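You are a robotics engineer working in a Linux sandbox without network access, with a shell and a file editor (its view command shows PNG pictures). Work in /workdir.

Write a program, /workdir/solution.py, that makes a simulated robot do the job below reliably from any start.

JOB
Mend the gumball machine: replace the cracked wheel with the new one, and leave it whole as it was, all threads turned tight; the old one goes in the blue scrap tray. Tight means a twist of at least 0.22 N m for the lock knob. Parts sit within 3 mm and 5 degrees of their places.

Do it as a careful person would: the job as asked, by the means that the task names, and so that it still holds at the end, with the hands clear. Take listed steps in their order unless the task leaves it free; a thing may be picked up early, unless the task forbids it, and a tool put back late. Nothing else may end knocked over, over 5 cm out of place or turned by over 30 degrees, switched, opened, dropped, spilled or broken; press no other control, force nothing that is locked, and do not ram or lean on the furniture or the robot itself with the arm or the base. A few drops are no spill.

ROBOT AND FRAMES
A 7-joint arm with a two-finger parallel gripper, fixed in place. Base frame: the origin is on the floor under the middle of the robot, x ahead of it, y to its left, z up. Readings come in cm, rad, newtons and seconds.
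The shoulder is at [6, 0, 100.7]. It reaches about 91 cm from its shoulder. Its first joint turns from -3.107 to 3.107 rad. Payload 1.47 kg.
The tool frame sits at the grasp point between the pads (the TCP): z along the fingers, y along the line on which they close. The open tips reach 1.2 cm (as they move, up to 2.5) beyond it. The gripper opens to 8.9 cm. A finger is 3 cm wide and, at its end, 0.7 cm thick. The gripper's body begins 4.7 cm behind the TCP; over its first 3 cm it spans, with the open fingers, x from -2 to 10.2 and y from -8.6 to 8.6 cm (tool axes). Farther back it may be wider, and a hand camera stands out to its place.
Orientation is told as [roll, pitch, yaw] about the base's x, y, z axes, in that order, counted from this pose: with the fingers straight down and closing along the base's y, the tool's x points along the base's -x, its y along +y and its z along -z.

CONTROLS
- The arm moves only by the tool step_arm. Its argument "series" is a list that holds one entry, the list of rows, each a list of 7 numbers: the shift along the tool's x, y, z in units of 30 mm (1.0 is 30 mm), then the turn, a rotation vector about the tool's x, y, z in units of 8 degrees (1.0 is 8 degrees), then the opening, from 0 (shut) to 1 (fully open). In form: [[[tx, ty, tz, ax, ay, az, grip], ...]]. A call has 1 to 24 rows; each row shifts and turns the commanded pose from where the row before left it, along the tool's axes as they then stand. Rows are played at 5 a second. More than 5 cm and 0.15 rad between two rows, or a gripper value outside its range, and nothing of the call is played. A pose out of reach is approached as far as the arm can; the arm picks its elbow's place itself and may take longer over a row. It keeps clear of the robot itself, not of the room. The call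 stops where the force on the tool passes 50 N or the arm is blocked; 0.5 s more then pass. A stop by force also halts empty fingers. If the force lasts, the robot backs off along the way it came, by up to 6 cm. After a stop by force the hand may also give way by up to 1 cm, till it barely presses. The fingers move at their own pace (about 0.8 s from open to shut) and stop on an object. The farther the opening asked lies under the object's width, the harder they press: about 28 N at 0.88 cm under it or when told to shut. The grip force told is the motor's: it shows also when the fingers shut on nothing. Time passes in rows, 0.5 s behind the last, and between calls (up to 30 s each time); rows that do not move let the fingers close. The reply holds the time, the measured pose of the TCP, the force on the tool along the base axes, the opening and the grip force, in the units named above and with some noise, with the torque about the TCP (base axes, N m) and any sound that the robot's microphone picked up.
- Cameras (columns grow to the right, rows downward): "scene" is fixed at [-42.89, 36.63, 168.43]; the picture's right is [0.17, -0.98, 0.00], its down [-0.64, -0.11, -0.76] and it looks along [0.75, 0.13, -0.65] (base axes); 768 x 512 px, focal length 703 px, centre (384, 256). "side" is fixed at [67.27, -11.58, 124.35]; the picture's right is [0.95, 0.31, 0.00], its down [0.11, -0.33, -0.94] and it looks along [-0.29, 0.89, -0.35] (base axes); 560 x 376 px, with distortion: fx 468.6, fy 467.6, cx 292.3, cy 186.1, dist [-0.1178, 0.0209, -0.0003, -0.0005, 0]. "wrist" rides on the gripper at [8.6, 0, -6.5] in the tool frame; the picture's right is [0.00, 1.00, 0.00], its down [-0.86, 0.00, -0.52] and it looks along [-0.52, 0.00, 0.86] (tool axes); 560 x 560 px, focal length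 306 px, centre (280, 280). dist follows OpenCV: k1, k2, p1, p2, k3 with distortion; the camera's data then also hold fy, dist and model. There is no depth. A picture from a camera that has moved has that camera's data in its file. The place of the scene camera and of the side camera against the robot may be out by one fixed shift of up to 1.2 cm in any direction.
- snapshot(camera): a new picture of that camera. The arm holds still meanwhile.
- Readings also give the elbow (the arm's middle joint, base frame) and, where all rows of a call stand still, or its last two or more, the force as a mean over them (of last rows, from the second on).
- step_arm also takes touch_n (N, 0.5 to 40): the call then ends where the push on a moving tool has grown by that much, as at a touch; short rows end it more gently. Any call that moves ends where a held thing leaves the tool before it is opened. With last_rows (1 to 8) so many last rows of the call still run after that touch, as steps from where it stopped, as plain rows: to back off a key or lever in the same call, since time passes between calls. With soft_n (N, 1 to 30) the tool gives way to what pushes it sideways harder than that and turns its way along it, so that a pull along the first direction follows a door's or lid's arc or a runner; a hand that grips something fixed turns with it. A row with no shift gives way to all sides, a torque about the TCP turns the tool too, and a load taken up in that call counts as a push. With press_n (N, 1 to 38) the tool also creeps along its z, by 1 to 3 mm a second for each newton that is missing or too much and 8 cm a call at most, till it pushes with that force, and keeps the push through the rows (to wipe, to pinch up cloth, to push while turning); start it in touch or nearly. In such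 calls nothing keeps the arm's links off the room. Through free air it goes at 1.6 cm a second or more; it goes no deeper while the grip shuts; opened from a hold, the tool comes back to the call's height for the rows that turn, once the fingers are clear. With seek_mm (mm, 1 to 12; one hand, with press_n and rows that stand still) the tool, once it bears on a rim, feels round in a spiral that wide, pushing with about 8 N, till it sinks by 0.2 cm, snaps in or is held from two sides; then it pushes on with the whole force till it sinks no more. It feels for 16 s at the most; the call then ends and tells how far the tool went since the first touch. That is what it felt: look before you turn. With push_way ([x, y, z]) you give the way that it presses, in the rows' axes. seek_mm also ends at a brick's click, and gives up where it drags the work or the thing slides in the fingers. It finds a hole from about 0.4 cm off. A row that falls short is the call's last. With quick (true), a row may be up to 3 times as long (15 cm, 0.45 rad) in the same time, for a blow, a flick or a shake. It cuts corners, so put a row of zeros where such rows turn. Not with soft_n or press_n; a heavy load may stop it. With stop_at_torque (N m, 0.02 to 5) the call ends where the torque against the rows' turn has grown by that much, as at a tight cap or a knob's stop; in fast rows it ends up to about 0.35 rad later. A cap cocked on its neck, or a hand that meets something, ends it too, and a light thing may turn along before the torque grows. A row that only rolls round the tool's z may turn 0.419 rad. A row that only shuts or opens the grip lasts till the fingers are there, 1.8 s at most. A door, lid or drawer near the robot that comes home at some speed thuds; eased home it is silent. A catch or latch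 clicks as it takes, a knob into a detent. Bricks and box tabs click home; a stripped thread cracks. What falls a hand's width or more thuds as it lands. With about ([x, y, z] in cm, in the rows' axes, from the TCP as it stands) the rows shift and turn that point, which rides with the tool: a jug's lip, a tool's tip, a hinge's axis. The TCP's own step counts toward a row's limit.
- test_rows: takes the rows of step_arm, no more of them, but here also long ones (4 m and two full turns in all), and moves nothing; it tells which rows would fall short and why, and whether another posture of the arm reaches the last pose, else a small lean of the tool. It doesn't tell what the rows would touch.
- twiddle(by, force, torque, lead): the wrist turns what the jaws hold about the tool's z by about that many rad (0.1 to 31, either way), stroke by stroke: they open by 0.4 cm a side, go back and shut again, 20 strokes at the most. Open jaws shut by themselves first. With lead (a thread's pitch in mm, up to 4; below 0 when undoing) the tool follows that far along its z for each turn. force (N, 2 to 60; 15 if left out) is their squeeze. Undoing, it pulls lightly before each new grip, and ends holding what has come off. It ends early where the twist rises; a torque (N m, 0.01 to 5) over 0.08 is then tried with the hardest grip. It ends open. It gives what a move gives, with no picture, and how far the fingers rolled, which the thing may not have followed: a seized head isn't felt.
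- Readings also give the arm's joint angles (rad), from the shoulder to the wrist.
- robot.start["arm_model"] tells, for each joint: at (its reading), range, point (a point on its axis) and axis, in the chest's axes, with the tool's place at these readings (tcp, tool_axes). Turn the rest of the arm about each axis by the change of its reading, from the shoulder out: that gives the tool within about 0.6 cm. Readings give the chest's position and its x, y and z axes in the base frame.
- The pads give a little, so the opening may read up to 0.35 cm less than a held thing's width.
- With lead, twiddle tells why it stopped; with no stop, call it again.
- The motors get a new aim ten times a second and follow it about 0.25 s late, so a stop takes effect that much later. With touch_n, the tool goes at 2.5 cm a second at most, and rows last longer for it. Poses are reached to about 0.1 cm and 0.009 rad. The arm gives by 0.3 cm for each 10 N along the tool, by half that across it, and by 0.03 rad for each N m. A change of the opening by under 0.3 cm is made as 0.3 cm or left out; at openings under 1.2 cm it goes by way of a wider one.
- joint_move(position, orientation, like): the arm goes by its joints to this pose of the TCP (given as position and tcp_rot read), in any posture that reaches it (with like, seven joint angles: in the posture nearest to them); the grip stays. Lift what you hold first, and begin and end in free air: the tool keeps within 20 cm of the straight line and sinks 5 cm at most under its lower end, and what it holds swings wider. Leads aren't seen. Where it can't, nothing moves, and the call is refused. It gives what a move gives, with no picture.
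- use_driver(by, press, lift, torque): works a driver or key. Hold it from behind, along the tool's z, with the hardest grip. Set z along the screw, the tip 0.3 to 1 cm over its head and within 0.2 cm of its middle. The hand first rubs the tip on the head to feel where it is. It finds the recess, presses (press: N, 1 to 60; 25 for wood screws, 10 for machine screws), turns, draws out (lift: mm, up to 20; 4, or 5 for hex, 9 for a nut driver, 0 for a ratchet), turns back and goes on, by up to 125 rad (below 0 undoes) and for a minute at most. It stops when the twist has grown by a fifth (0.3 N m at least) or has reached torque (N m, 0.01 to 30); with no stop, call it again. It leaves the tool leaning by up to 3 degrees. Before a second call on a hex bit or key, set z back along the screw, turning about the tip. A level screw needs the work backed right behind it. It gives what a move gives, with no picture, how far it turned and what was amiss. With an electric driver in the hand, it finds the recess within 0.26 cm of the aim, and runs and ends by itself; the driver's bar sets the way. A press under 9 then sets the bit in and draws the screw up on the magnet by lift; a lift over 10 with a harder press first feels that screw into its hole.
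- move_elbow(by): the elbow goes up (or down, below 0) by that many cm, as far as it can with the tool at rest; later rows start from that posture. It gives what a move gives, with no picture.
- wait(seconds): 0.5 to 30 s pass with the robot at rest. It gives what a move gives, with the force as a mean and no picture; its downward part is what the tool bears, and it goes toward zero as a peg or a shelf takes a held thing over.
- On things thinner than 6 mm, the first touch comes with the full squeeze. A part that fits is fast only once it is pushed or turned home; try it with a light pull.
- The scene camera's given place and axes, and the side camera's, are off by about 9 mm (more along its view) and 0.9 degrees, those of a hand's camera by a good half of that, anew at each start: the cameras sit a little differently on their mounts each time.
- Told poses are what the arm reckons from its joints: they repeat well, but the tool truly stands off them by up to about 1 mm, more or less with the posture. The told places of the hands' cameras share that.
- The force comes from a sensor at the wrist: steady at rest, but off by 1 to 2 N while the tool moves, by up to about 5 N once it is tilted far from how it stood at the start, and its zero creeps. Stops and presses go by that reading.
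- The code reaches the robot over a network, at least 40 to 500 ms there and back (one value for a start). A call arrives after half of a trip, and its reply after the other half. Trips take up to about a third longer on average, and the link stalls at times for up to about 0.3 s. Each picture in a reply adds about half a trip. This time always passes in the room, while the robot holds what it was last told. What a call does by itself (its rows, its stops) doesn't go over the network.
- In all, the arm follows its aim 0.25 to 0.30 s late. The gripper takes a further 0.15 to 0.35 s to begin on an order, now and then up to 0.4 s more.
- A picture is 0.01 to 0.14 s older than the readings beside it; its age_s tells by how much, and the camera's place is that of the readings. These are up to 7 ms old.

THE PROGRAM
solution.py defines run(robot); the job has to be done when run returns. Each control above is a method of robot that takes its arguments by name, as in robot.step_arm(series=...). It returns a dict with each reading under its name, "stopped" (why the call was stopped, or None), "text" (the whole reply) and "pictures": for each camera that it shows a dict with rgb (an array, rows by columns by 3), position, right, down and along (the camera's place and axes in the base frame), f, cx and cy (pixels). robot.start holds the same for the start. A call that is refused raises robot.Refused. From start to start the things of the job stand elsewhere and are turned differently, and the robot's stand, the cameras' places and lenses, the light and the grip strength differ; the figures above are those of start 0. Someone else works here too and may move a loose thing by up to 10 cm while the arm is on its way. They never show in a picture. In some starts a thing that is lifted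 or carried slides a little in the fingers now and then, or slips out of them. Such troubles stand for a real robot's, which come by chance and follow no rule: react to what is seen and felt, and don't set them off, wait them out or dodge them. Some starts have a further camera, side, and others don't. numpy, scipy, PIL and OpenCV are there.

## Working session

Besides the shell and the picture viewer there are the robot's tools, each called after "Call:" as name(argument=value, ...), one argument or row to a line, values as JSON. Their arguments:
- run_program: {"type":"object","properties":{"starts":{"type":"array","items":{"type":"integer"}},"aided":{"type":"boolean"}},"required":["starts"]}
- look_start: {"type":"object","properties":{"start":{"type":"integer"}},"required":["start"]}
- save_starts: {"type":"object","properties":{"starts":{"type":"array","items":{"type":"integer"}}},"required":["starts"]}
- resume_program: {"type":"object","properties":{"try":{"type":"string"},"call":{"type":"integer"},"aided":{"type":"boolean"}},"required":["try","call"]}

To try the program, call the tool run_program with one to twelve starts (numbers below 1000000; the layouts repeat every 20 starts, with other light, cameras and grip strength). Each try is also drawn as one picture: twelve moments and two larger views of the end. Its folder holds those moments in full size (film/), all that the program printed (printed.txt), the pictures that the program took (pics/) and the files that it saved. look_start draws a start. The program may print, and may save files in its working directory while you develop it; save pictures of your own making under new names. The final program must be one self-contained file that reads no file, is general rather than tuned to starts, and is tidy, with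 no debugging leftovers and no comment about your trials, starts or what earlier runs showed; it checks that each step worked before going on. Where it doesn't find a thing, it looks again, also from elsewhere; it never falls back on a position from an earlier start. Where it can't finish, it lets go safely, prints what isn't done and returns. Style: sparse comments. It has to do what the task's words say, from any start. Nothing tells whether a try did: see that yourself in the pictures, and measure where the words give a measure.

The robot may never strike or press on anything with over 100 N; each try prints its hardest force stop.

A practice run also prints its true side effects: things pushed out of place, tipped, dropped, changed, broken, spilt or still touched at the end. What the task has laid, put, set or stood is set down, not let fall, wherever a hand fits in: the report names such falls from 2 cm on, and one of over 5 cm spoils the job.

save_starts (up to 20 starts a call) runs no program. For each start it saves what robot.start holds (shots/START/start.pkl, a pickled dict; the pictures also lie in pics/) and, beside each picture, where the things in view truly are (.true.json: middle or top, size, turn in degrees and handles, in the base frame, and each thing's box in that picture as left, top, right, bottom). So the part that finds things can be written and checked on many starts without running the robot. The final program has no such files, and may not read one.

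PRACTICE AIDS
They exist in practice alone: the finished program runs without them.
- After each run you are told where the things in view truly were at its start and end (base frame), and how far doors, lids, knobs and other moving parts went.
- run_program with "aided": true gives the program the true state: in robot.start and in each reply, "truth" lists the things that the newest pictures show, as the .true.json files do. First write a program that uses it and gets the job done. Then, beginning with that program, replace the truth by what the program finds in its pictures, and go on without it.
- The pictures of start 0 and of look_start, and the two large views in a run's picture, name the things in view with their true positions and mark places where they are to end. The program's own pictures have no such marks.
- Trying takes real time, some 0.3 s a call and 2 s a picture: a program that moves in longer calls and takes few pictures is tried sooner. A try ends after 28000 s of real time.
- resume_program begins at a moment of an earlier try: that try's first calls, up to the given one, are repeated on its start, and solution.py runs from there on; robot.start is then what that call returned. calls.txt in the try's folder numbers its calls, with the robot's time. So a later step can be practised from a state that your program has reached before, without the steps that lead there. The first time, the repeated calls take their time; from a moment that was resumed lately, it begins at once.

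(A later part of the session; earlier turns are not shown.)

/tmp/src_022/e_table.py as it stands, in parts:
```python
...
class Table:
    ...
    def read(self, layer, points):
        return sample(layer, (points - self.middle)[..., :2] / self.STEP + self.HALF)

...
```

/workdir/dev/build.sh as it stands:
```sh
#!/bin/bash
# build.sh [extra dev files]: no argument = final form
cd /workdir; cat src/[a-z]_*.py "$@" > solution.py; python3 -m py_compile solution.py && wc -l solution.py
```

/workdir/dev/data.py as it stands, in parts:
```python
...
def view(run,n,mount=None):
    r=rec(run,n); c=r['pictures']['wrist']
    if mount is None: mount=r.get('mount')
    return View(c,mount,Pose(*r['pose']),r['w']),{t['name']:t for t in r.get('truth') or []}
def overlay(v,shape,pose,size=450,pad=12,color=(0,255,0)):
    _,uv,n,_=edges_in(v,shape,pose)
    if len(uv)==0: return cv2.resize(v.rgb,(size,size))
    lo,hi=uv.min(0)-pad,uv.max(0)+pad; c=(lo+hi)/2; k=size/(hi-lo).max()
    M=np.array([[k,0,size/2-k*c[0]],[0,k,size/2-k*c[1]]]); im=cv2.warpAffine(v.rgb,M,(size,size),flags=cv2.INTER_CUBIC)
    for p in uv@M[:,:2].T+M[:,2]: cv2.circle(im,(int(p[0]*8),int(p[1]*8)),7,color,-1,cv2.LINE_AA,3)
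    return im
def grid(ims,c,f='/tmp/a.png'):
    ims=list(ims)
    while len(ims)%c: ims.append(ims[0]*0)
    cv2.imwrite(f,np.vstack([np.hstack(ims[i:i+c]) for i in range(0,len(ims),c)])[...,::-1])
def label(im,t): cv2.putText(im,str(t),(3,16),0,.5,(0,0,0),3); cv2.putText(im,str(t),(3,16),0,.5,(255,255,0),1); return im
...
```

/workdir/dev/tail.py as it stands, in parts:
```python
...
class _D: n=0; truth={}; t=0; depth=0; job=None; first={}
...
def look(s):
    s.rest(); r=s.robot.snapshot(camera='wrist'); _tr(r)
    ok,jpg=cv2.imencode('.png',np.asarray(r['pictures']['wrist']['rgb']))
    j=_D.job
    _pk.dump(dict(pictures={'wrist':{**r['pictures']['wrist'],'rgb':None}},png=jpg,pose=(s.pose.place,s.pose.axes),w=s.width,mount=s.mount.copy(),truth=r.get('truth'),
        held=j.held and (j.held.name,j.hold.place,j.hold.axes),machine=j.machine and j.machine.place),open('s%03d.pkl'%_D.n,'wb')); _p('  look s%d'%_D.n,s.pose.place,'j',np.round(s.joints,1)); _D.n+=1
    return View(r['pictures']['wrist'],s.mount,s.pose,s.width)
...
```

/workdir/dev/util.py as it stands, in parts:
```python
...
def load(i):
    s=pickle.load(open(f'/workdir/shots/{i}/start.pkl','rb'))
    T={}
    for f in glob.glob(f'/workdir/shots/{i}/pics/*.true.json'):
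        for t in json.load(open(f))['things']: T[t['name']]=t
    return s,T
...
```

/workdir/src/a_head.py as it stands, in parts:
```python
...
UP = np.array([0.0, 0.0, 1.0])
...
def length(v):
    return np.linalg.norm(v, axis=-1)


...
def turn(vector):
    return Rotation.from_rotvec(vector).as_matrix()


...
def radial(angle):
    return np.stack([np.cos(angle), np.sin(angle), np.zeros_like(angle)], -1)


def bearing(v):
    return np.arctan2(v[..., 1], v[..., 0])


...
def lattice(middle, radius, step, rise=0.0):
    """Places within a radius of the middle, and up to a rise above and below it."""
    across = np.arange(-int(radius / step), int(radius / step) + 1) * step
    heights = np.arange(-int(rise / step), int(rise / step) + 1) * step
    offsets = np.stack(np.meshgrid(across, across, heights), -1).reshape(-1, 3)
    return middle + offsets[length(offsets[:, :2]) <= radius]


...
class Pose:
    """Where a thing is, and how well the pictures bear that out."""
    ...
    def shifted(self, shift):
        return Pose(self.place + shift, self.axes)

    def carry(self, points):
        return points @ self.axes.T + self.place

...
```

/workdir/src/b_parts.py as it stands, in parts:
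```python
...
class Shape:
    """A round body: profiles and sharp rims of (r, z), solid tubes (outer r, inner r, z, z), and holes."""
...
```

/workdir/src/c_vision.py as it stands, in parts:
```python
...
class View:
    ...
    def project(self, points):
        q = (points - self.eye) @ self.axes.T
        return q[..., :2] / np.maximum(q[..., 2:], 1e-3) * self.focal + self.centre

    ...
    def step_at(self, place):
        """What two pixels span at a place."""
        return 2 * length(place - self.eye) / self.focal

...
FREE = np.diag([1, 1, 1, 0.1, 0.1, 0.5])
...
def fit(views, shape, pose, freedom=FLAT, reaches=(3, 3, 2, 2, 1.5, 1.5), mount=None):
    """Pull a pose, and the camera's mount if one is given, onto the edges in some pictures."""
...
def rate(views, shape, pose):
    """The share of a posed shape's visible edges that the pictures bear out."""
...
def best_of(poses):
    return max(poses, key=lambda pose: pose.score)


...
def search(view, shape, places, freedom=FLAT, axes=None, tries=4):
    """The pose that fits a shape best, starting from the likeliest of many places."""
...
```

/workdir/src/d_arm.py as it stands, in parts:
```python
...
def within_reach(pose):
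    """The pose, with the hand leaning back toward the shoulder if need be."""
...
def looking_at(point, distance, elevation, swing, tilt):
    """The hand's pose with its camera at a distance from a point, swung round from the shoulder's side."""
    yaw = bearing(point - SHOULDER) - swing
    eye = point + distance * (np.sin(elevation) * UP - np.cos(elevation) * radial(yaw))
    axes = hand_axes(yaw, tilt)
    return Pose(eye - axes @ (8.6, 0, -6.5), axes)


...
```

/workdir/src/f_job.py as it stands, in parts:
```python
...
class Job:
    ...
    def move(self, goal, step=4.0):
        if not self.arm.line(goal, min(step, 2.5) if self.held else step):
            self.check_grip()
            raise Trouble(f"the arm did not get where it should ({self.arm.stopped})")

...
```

View /tmp/a.png

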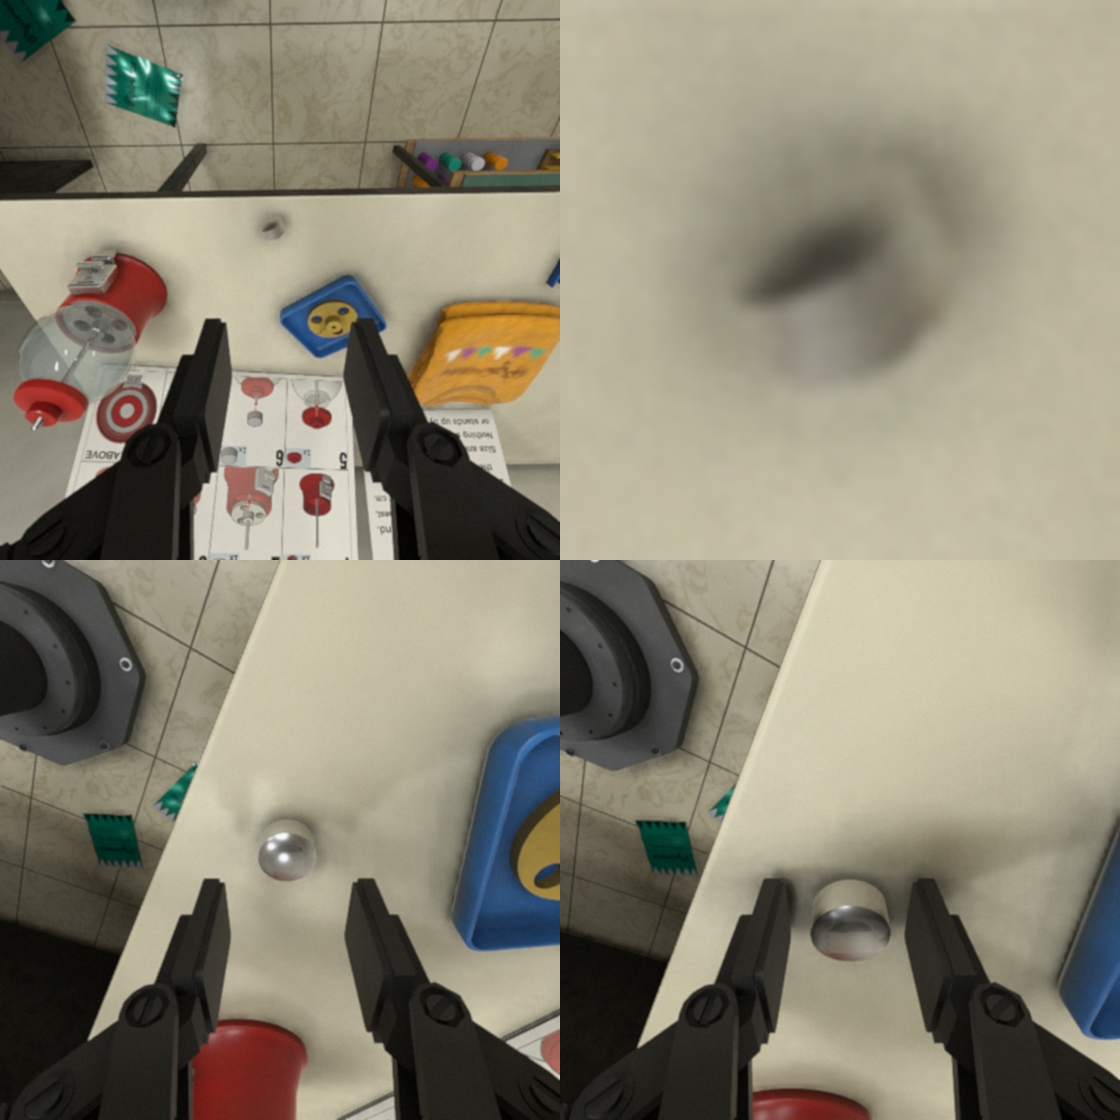

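```bash
cd /workdir && tail -14 runs/036_start27/calls.txt | cut -c1-200; cat dev/k7.py; grep -n -B3 -A3 "recover" runs/035_start24/log.txt runs/036_start29/log.txt | cut -c1-220; grep -m1 survey runs/036_start27/log.txt
```

```text
342 584.3 s step_arm
343 584.6 s snapshot
344 586.8 s step_arm
345 588.4 s step_arm
346 589.7 s step_arm
347 590.0 s snapshot
348 592.0 s step_arm
349 593.6 s step_arm
350 595.5 s step_arm
351 596.5 s step_arm
352 597.8 s step_arm
353 600.4 s step_arm
354 601.6 s step_arm
355 601.9 s snapshot

_steps=Job.steps
def steps(s):
    t=_steps(s); return t[:2]+t[-3:]
Job.steps=steps
runs/035_start24/log.txt-84- 299   see_seated -> cracked wheel [49.57 50.26 78.65] sc 0.71 yaw 45 lean 0.0 ERR [0.07 0.06 0.05] (true yaw -45.0 tilt 0)
runs/035_start24/log.txt-85- 311   grasp -> True w 2.17 F [-0.4 -0.8 -0.7] hold [1.68 0.   3.4 ] g 28.5
runs/035_start24/log.txt-86- 316     > [48.97, 50.11, 90.48] F [-0.6, -0.7, -1.7] w 0.61 stopped in row 18: the held thing left the tool; the commanded pose is now the measured one
runs/035_start24/log.txt:87: 316  recover cracked wheel
runs/035_start24/log.txt-88- 321  take cracked wheel
runs/035_start24/log.txt-89- 323     look s20 [ 43.68  49.32 100.15] j [ 0.7  0.2  0.4  1.8 -0.9  0.8 -1.7]
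runs/035_start24/log.txt-90- 323   note_machine -> True [49.62 50.26 74.03] sc 0.75 yaw -0 lean 0.0 ERR [0.17 0.11 0.03] (true yaw -45.0 tilt 0)
--
runs/036_start29/log.txt-86- 277   see_seated -> cracked wheel [46.01 46.72 78.68] sc 0.70 yaw 45 lean 0.0 ERR [0.01 0.02 0.08] (true yaw -45.0 tilt 0)
runs/036_start29/log.txt-87- 288   grasp -> True w 2.16 F [-0.6  1.1 -0.3] hold [ 1.78 -0.    3.45] g 28.5
runs/036_start29/log.txt-88- 292     > [45.38, 46.67, 88.39] F [0.8, 1.5, -0.7] w 0.6 stopped in row 14: the held thing left the tool; the commanded pose is now the measured one
runs/036_start29/log.txt:89: 292  recover cracked wheel
runs/036_start29/log.txt-90- 295  take cracked wheel
runs/036_start29/log.txt-91- 298     look s20 [ 40.12  45.72 100.1 ] j [ 0.6  0.1  0.5  2.  -0.8  0.8 -1.7]
runs/036_start29/log.txt-92- 298   note_machine -> True [46.03 46.71 73.99] sc 0.66 yaw 0 lean 0.0 ERR [ 0.07  0.06 -0.01] (true yaw -45.0 tilt 0)
  32  survey -> [42.46 43.03 73.88] sc 0.60 yaw 0 lean 0.0 ERR [ 0.11 -0.12 -0.12] (true yaw -45.0 tilt 0) mount [-0.38  0.23  0.49  0.16 -0.65 -0.26]
```

```bash
cd /workdir && cat > dev/t1.py <<'E'

def run(robot):
    job=Job(robot); _D.job=job; arm=job.arm
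    arm.mount[:]=[-0.38,0.23,0.49,0.0016,-0.0065,-0.0026]
    job.machine=Pose(np.array([42.46,43.03,73.88]))
    arm.opening=6
    p=np.array([21.4,51.0,75.3])
    arm.look()
    for sw in (0.3,1.1,1.9,2.7,3.5):
        for d,el,tilt in ((13,1.35,-0.1),(13,0.95,0.1)):
            job.move(within_reach(looking_at(p,d,el,sw,tilt)))
            arm.look()
E
dev/build.sh dev/tail.py dev/t1.py
```

```text
1504 solution.py
```

Call:
resume_program(
  try="036_start27",
  call=352,
  aided=true,
)

```text
start 27: the program ran to its end; ended at 636 s after 32 calls; force stops 0; side effects: none; picture: runs/037_start27/film.png
truly, at the start (base frame, cm): new wheel middle [34.7, 52.2, 75.0], turned 113.0 degrees; baffle plate middle [42.4, 43.1, 81.5], turned -45.0 degrees; clear globe middle [42.4, 43.1, 85.9], turned -45.0 degrees; globe lid middle [42.4, 43.1, 91.3], turned -45.0 degrees; lock knob middle [42.4, 43.1, 93.4], turned -45.0 degrees; cracked wheel middle [42.4, 43.1, 79.6], turned -45.0 degrees; blue scrap tray top [26.0, 67.1, 74.4], turned -10.0 degrees; drawer lock key middle [37.8, -6.3, 82.8], turned to 0.0 degrees (shut 0.0, open 90.0); coin middle [41.1, -10.6, 82.1], turned -58.0 degrees; coin middle [46.7, -8.8, 82.1], turned 81.0 degrees; coin middle [42.3, -11.3, 82.3], turned -117.0 degrees; coin middle [39.1, -12.6, 82.1], turned 79.0 degrees; minus key middle [59.3, -11.4, 92.7], slid to -0.0 (shut 0.0, open 0.3); void key middle [58.0, -12.6, 92.7], slid to -0.0 (shut 0.0, open 0.3); coin middle [42.9, -12.5, 82.1], turned -81.0 degrees; number 0 key middle [55.4, -15.2, 92.7], slid to -0.0 (shut 0.0, open 0.3)
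truly, at the end (base frame, cm): new wheel middle [42.4, 43.2, 79.6], turned 76.0 degrees; baffle plate middle [42.4, 43.2, 81.5], turned -45.0 degrees; clear globe middle [42.5, 43.0, 85.9], turned -44.0 degrees; globe lid middle [42.4, 43.1, 91.3], turned -38.0 degrees; lock knob middle [21.4, 51.0, 75.3], turned 156.0 degrees; cracked wheel middle [26.3, 67.4, 75.4], turned -21.0 degrees; blue scrap tray top [26.0, 67.1, 74.4], turned -10.0 degrees; blue scrap tray middle [26.0, 67.1, 75.1], turned -10.0 degrees; machine body middle [42.0, 42.8, 83.7], turned -45.0 degrees; peg middle [-0.7, 81.3, 74.6], turned 50.0 degrees; gumball machine leaflet middle [54.0, 70.4, 87.3], turned -51.0 degrees; folded orange t-shirt middle [16.7, 90.8, 77.1], turned -44.0 degrees; folded orange t-shirt middle [15.8, 90.4, 75.0], turned -46.0 degrees
truly, parts that move: drawer lock key turns from 0 (shut) to 90 (open) degrees: 0 at the start, 0 to 0 on the way, 0 at the end; minus key slides from 0 (shut) to 3 (open) mm: -0 at the start, -0 to -0 on the way, -0 at the end; void key slides from 0 (shut) to 3 (open) mm: -0 at the start, -0 to -0 on the way, -0 at the end; number 0 key slides from 0 (shut) to 3 (open) mm: -0 at the start, -0 to -0 on the way, -0 at the end
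```

```bash
cd /workdir && cat > /tmp/v.py <<'E'
import sys; sys.path.insert(0,'dev')
from data import *
ims=[]
for n in range(11):
    v,t=view('37',n)
    uv=v.project(np.array([21.4,51.0,75.2]))
    k=300/(5.0*v.focal/length(v.eye-[21.4,51,75.3]))
    M=np.array([[k,0,150-k*uv[0]],[0,k,150-k*uv[1]]]); ims.append(label(cv2.warpAffine(v.rgb,M,(300,300),flags=cv2.INTER_CUBIC),n))
grid(ims,4)
E
python3 /tmp/v.py
```

```text
(no output)
```

View /tmp/a.png

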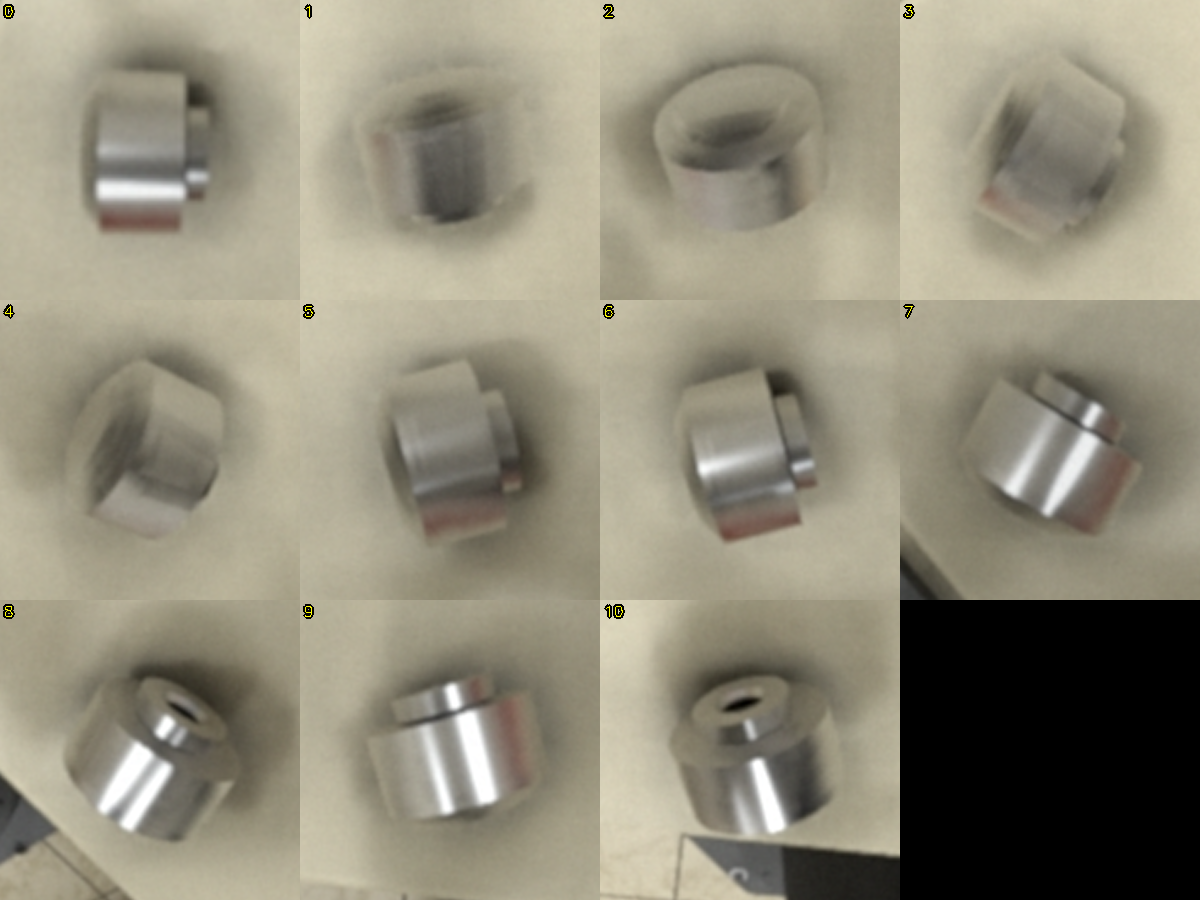

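```bash
cd /workdir && cat > /tmp/v.py <<'E'
import sys; sys.path.insert(0,'dev')
from data import *
K=Shape([[(1.34, 0.38), (1.34, 1.69)], [(0.8, 0), (0.8, 0.38)]],
             [(1.34, 0.38), (1.34, 1.69), (0.8, 0), (0.3, 0)],
             [(1.34, 0, 0.38, 1.69), (0.8, 0, 0, 0.4)])
RESTS=[Pose(np.zeros(3)),Pose(2*UP,turn([0,np.pi,0]))]+[Pose(1.34*UP-radial(a),turn(a*UP)@turn([0,np.pi/2,0])) for a in np.arange(12)*np.pi/6]
ims=[]
for run,n in [('37',n) for n in range(11)]+[('36_27',51),('36_27',48),('36_27',49),('36_27',50)]:
    v,t=view(run,n)
    mid=np.array([22.3,53.1,73.88]); t0=time.time()
    pl=lattice(mid,6,max(.15,v.step_at(mid)))
    ps=[search(v,K,pl+r.place,axes=r.axes,tries=2) for r in RESTS]
    b=best_of(ps)
    print(run,n,'%.1f'%(time.time()-t0),np.round([p.score for p in ps],2),b.carry(UP),'%.0f'%np.degrees(bearing(b.axes[:,2])))
    ims.append(label(overlay(v,K,b,280),n))
grid(ims,5)
E
python3 /tmp/v.py
```

```text
37 0 0.4 [0.38 0.35 0.24 0.24 0.14 0.23 0.25 0.28 0.23 0.22 0.32 0.24 0.22 0.28] [21.27 51.27 74.88] 0
37 1 0.5 [0.29 0.29 0.27 0.1  0.25 0.21 0.17 0.19 0.24 0.25 0.27 0.17 0.19 0.24] [21.57 51.47 74.88] 0
37 2 0.5 [0.34 0.29 0.03 0.21 0.23 0.22 0.04 0.22 0.29 0.15 0.41 0.29 0.11 0.21] [21.4  50.85 75.22] -116
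37 3 0.5 [0.49 0.39 0.24 0.11 0.26 0.22 0.17 0.22 0.26 0.27 0.24 0.16 0.16 0.25] [21.39 51.32 74.88] 0
37 4 0.5 [0.29 0.25 0.2  0.22 0.19 0.23 0.15 0.3  0.3  0.24 0.25 0.23 0.23 0.24] [21.25 50.82 75.22] 178
37 5 0.5 [0.4  0.32 0.18 0.13 0.14 0.18 0.2  0.28 0.25 0.23 0.25 0.22 0.22 0.32] [21.4  51.29 74.88] 0
37 6 0.5 [0.36 0.32 0.27 0.24 0.12 0.28 0.26 0.33 0.33 0.18 0.26 0.25 0.22 0.31] [21.57 51.13 74.88] 0
37 7 0.4 [0.42 0.32 0.18 0.11 0.19 0.14 0.14 0.27 0.2  0.16 0.25 0.22 0.21 0.2 ] [21.47 51.03 74.88] 0
37 8 0.4 [0.28 0.21 0.24 0.19 0.24 0.3  0.28 0.29 0.23 0.19 0.27 0.28 0.23 0.28] [22.1  51.35 75.22] 90
37 9 0.4 [0.35 0.33 0.21 0.16 0.16 0.13 0.17 0.31 0.17 0.19 0.26 0.27 0.18 0.28] [21.56 51.16 74.88] 0
37 10 0.4 [0.27 0.27 0.25 0.26 0.45 0.26 0.17 0.25 0.19 0.22 0.33 0.21 0.27 0.15] [21.47 50.89 75.22] 67
36_27 51 0.3 [0.32 0.26 0.28 0.26 0.33 0.36 0.33 0.25 0.29 0.31 0.39 0.44 0.2  0.24] [20.85 51.03 75.22] -94
36_27 48 0.4 [0.4  0.43 0.34 0.26 0.27 0.22 0.28 0.33 0.35 0.28 0.2  0.2  0.27 0.22] [22.33 53.05 74.88] -0
36_27 49 0.4 [0.63 0.27 0.32 0.31 0.24 0.06 0.31 0.33 0.27 0.26 0.02 0.02 0.25 0.3 ] [22.32 53.1  74.88] 0
36_27 50 0.3 [0.68 0.44 0.28 0.21 0.24 0.42 0.15 0.33 0.33 0.27 0.22 0.11 0.16 0.23] [22.31 53.08 74.88] 0
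```

View /tmp/a.png

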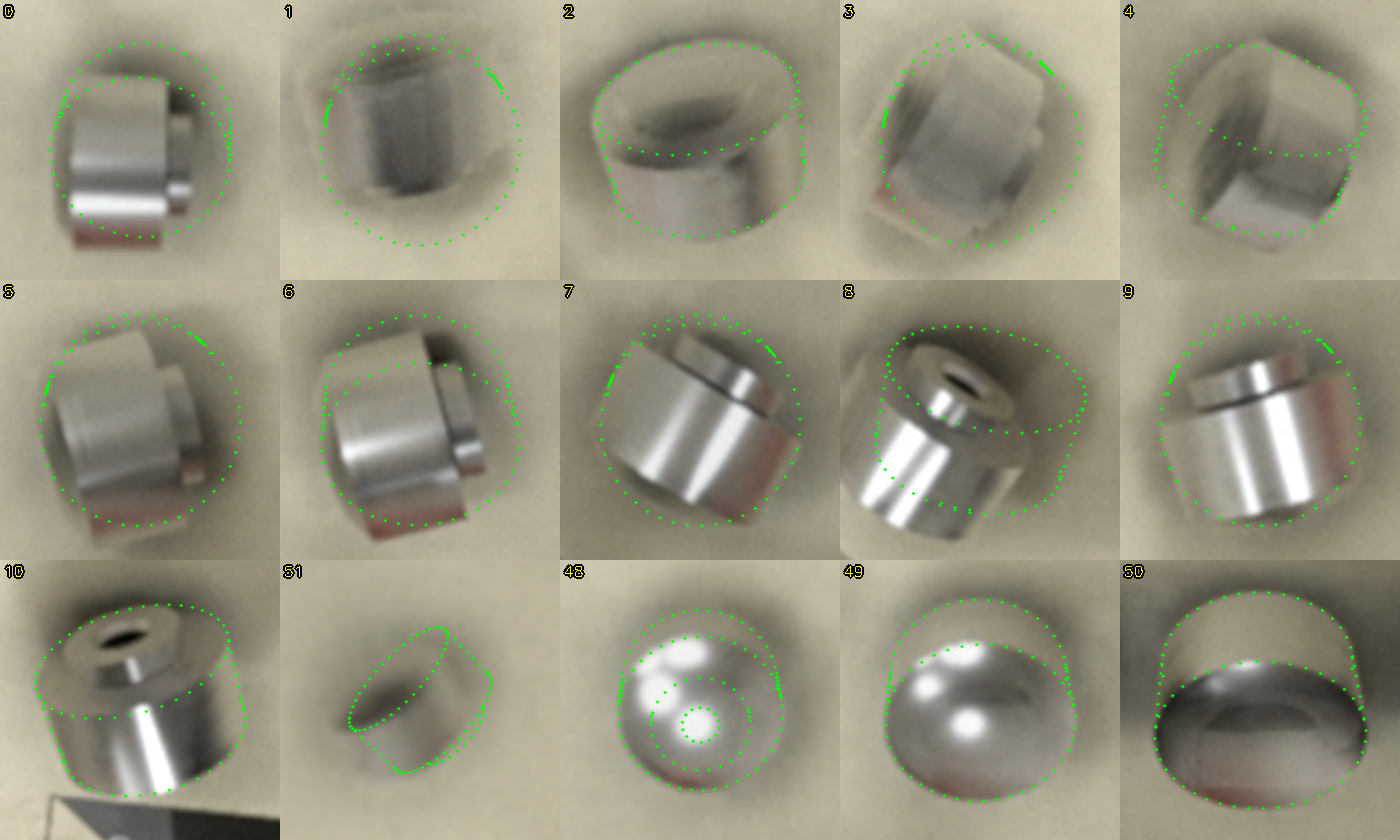

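```bash
cd /workdir && cat > /tmp/v.py <<'E'
import sys; sys.path.insert(0,'dev')
from data import *
K=Shape([[(1.34, 0.38), (1.34, 1.69)], [(0.8, 0), (0.8, 0.38)]],
             [(1.34, 0.38), (1.34, 1.69), (0.8, 0), (0.3, 0)],
             [(1.34, 0, 0.38, 1.69), (0.8, 0, 0, 0.4)])
RESTS=[Pose(np.zeros(3)),Pose(2*UP,turn([0,np.pi,0]))]+[Pose(1.34*UP-radial(a),turn(a*UP)@turn([0,np.pi/2,0])) for a in np.arange(12)*np.pi/6]
V=[view('37',n)[0] for n in range(11)]
mid=np.array([21.4,51.0,73.88])
ps=[fit(V,K,r.shifted(mid),FREE*[.3,.3,.3,1,1,1],(6,6,4,4,3,3,2,2,1.5,1.5)) for r in RESTS]
b=best_of(ps); print(np.round([p.score for p in ps],2),b.carry(UP),np.degrees(bearing(b.axes[:,2])),np.degrees(b.lean))
print([round(rate([v],K,b),2) for v in V],[round(v.grain,2) for v in V])
grid([label(overlay(v,K,b,300,pad=20),n) for n,v in enumerate(V)],4)
E
python3 /tmp/v.py
```

```text
[0.3  0.23 0.2  0.16 0.32 0.19 0.16 0.2  0.19 0.15 0.47 0.19 0.16 0.18] [21.45 50.91 75.19] -111.5041123692929 85.47623646512078
[0.4, 0.29, 0.59, 0.35, 0.45, 0.51, 0.6, 0.43, 0.46, 0.32, 0.51] [0.6, 0.55, 0.65, 0.61, 0.66, 0.55, 0.55, 0.53, 0.51, 0.53, 0.51]
```

View /tmp/a.png

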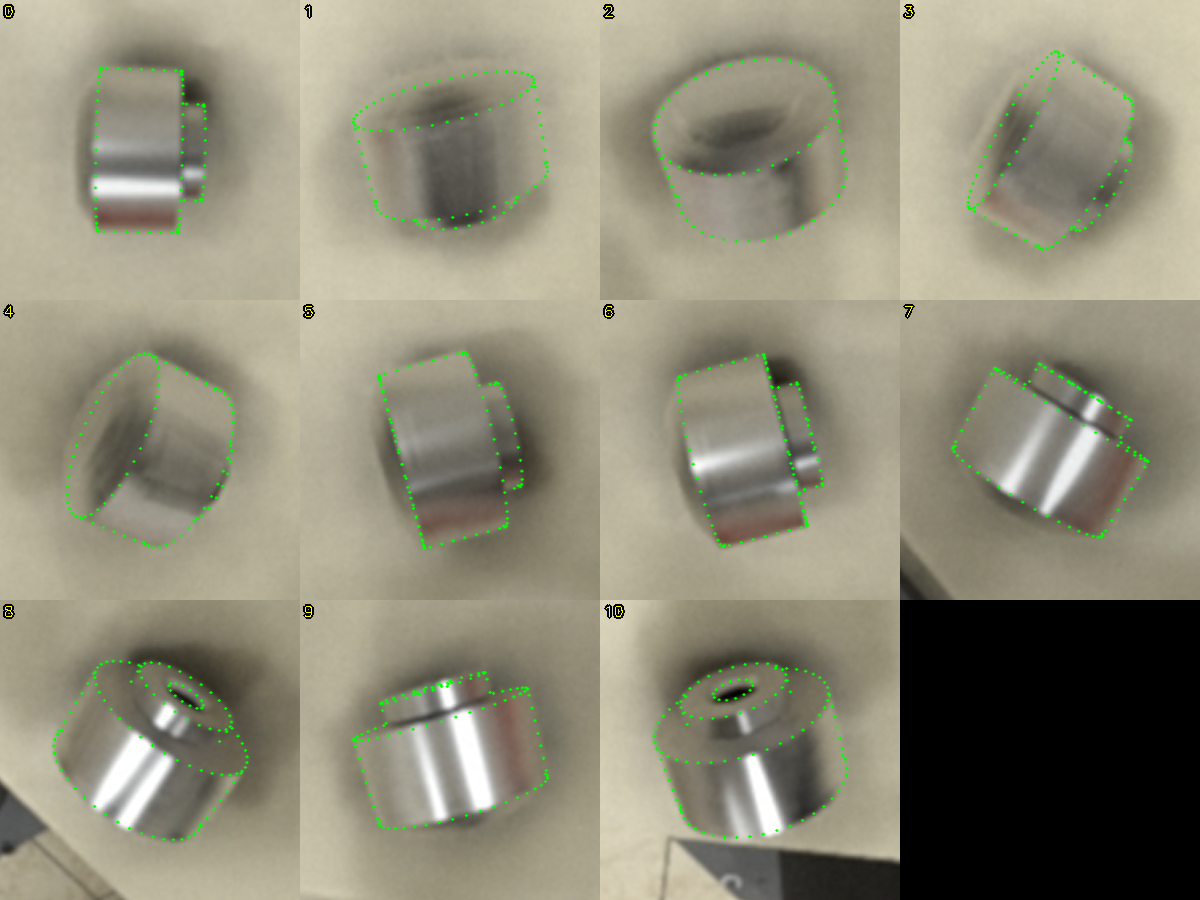

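```bash
cd /workdir && cat > /tmp/v.py <<'E'
import sys,re; sys.path.insert(0,'dev')
from data import *
ims=[]
for d in sorted(glob.glob('runs/036_*')):
    mid,bare,mar,walls,cols=pickle.load(open(d+'/table.pkl','rb'))
    im=np.zeros(bare.shape+(3,),np.uint8); im[walls==0]=(90,0,0); im[mar>0]=(110,110,110); im[bare]=(200,200,200)
    im=cv2.resize(im,None,fx=1.5,fy=1.5,interpolation=cv2.INTER_NEAREST)
    px=lambda p:tuple((((np.array(p[:2])-mid[:2])/0.5+110)*1.5).astype(int).tolist())
    for c in cols: cv2.circle(im,px(c),int(c[3]*3),(0,0,255),1)
    for m in re.findall(r'find_spot -> \[([^\]]*)\]',open(d+'/log.txt').read()):
        cv2.circle(im,px(np.array(m.split(),float)),3,(0,160,0),-1); cv2.circle(im,px(np.array(m.split(),float)),30,(0,160,0),1)
    ims.append(label(im,d[-7:]))
grid(ims,4)
E
python3 /tmp/v.py
```

```text
(no output)
```

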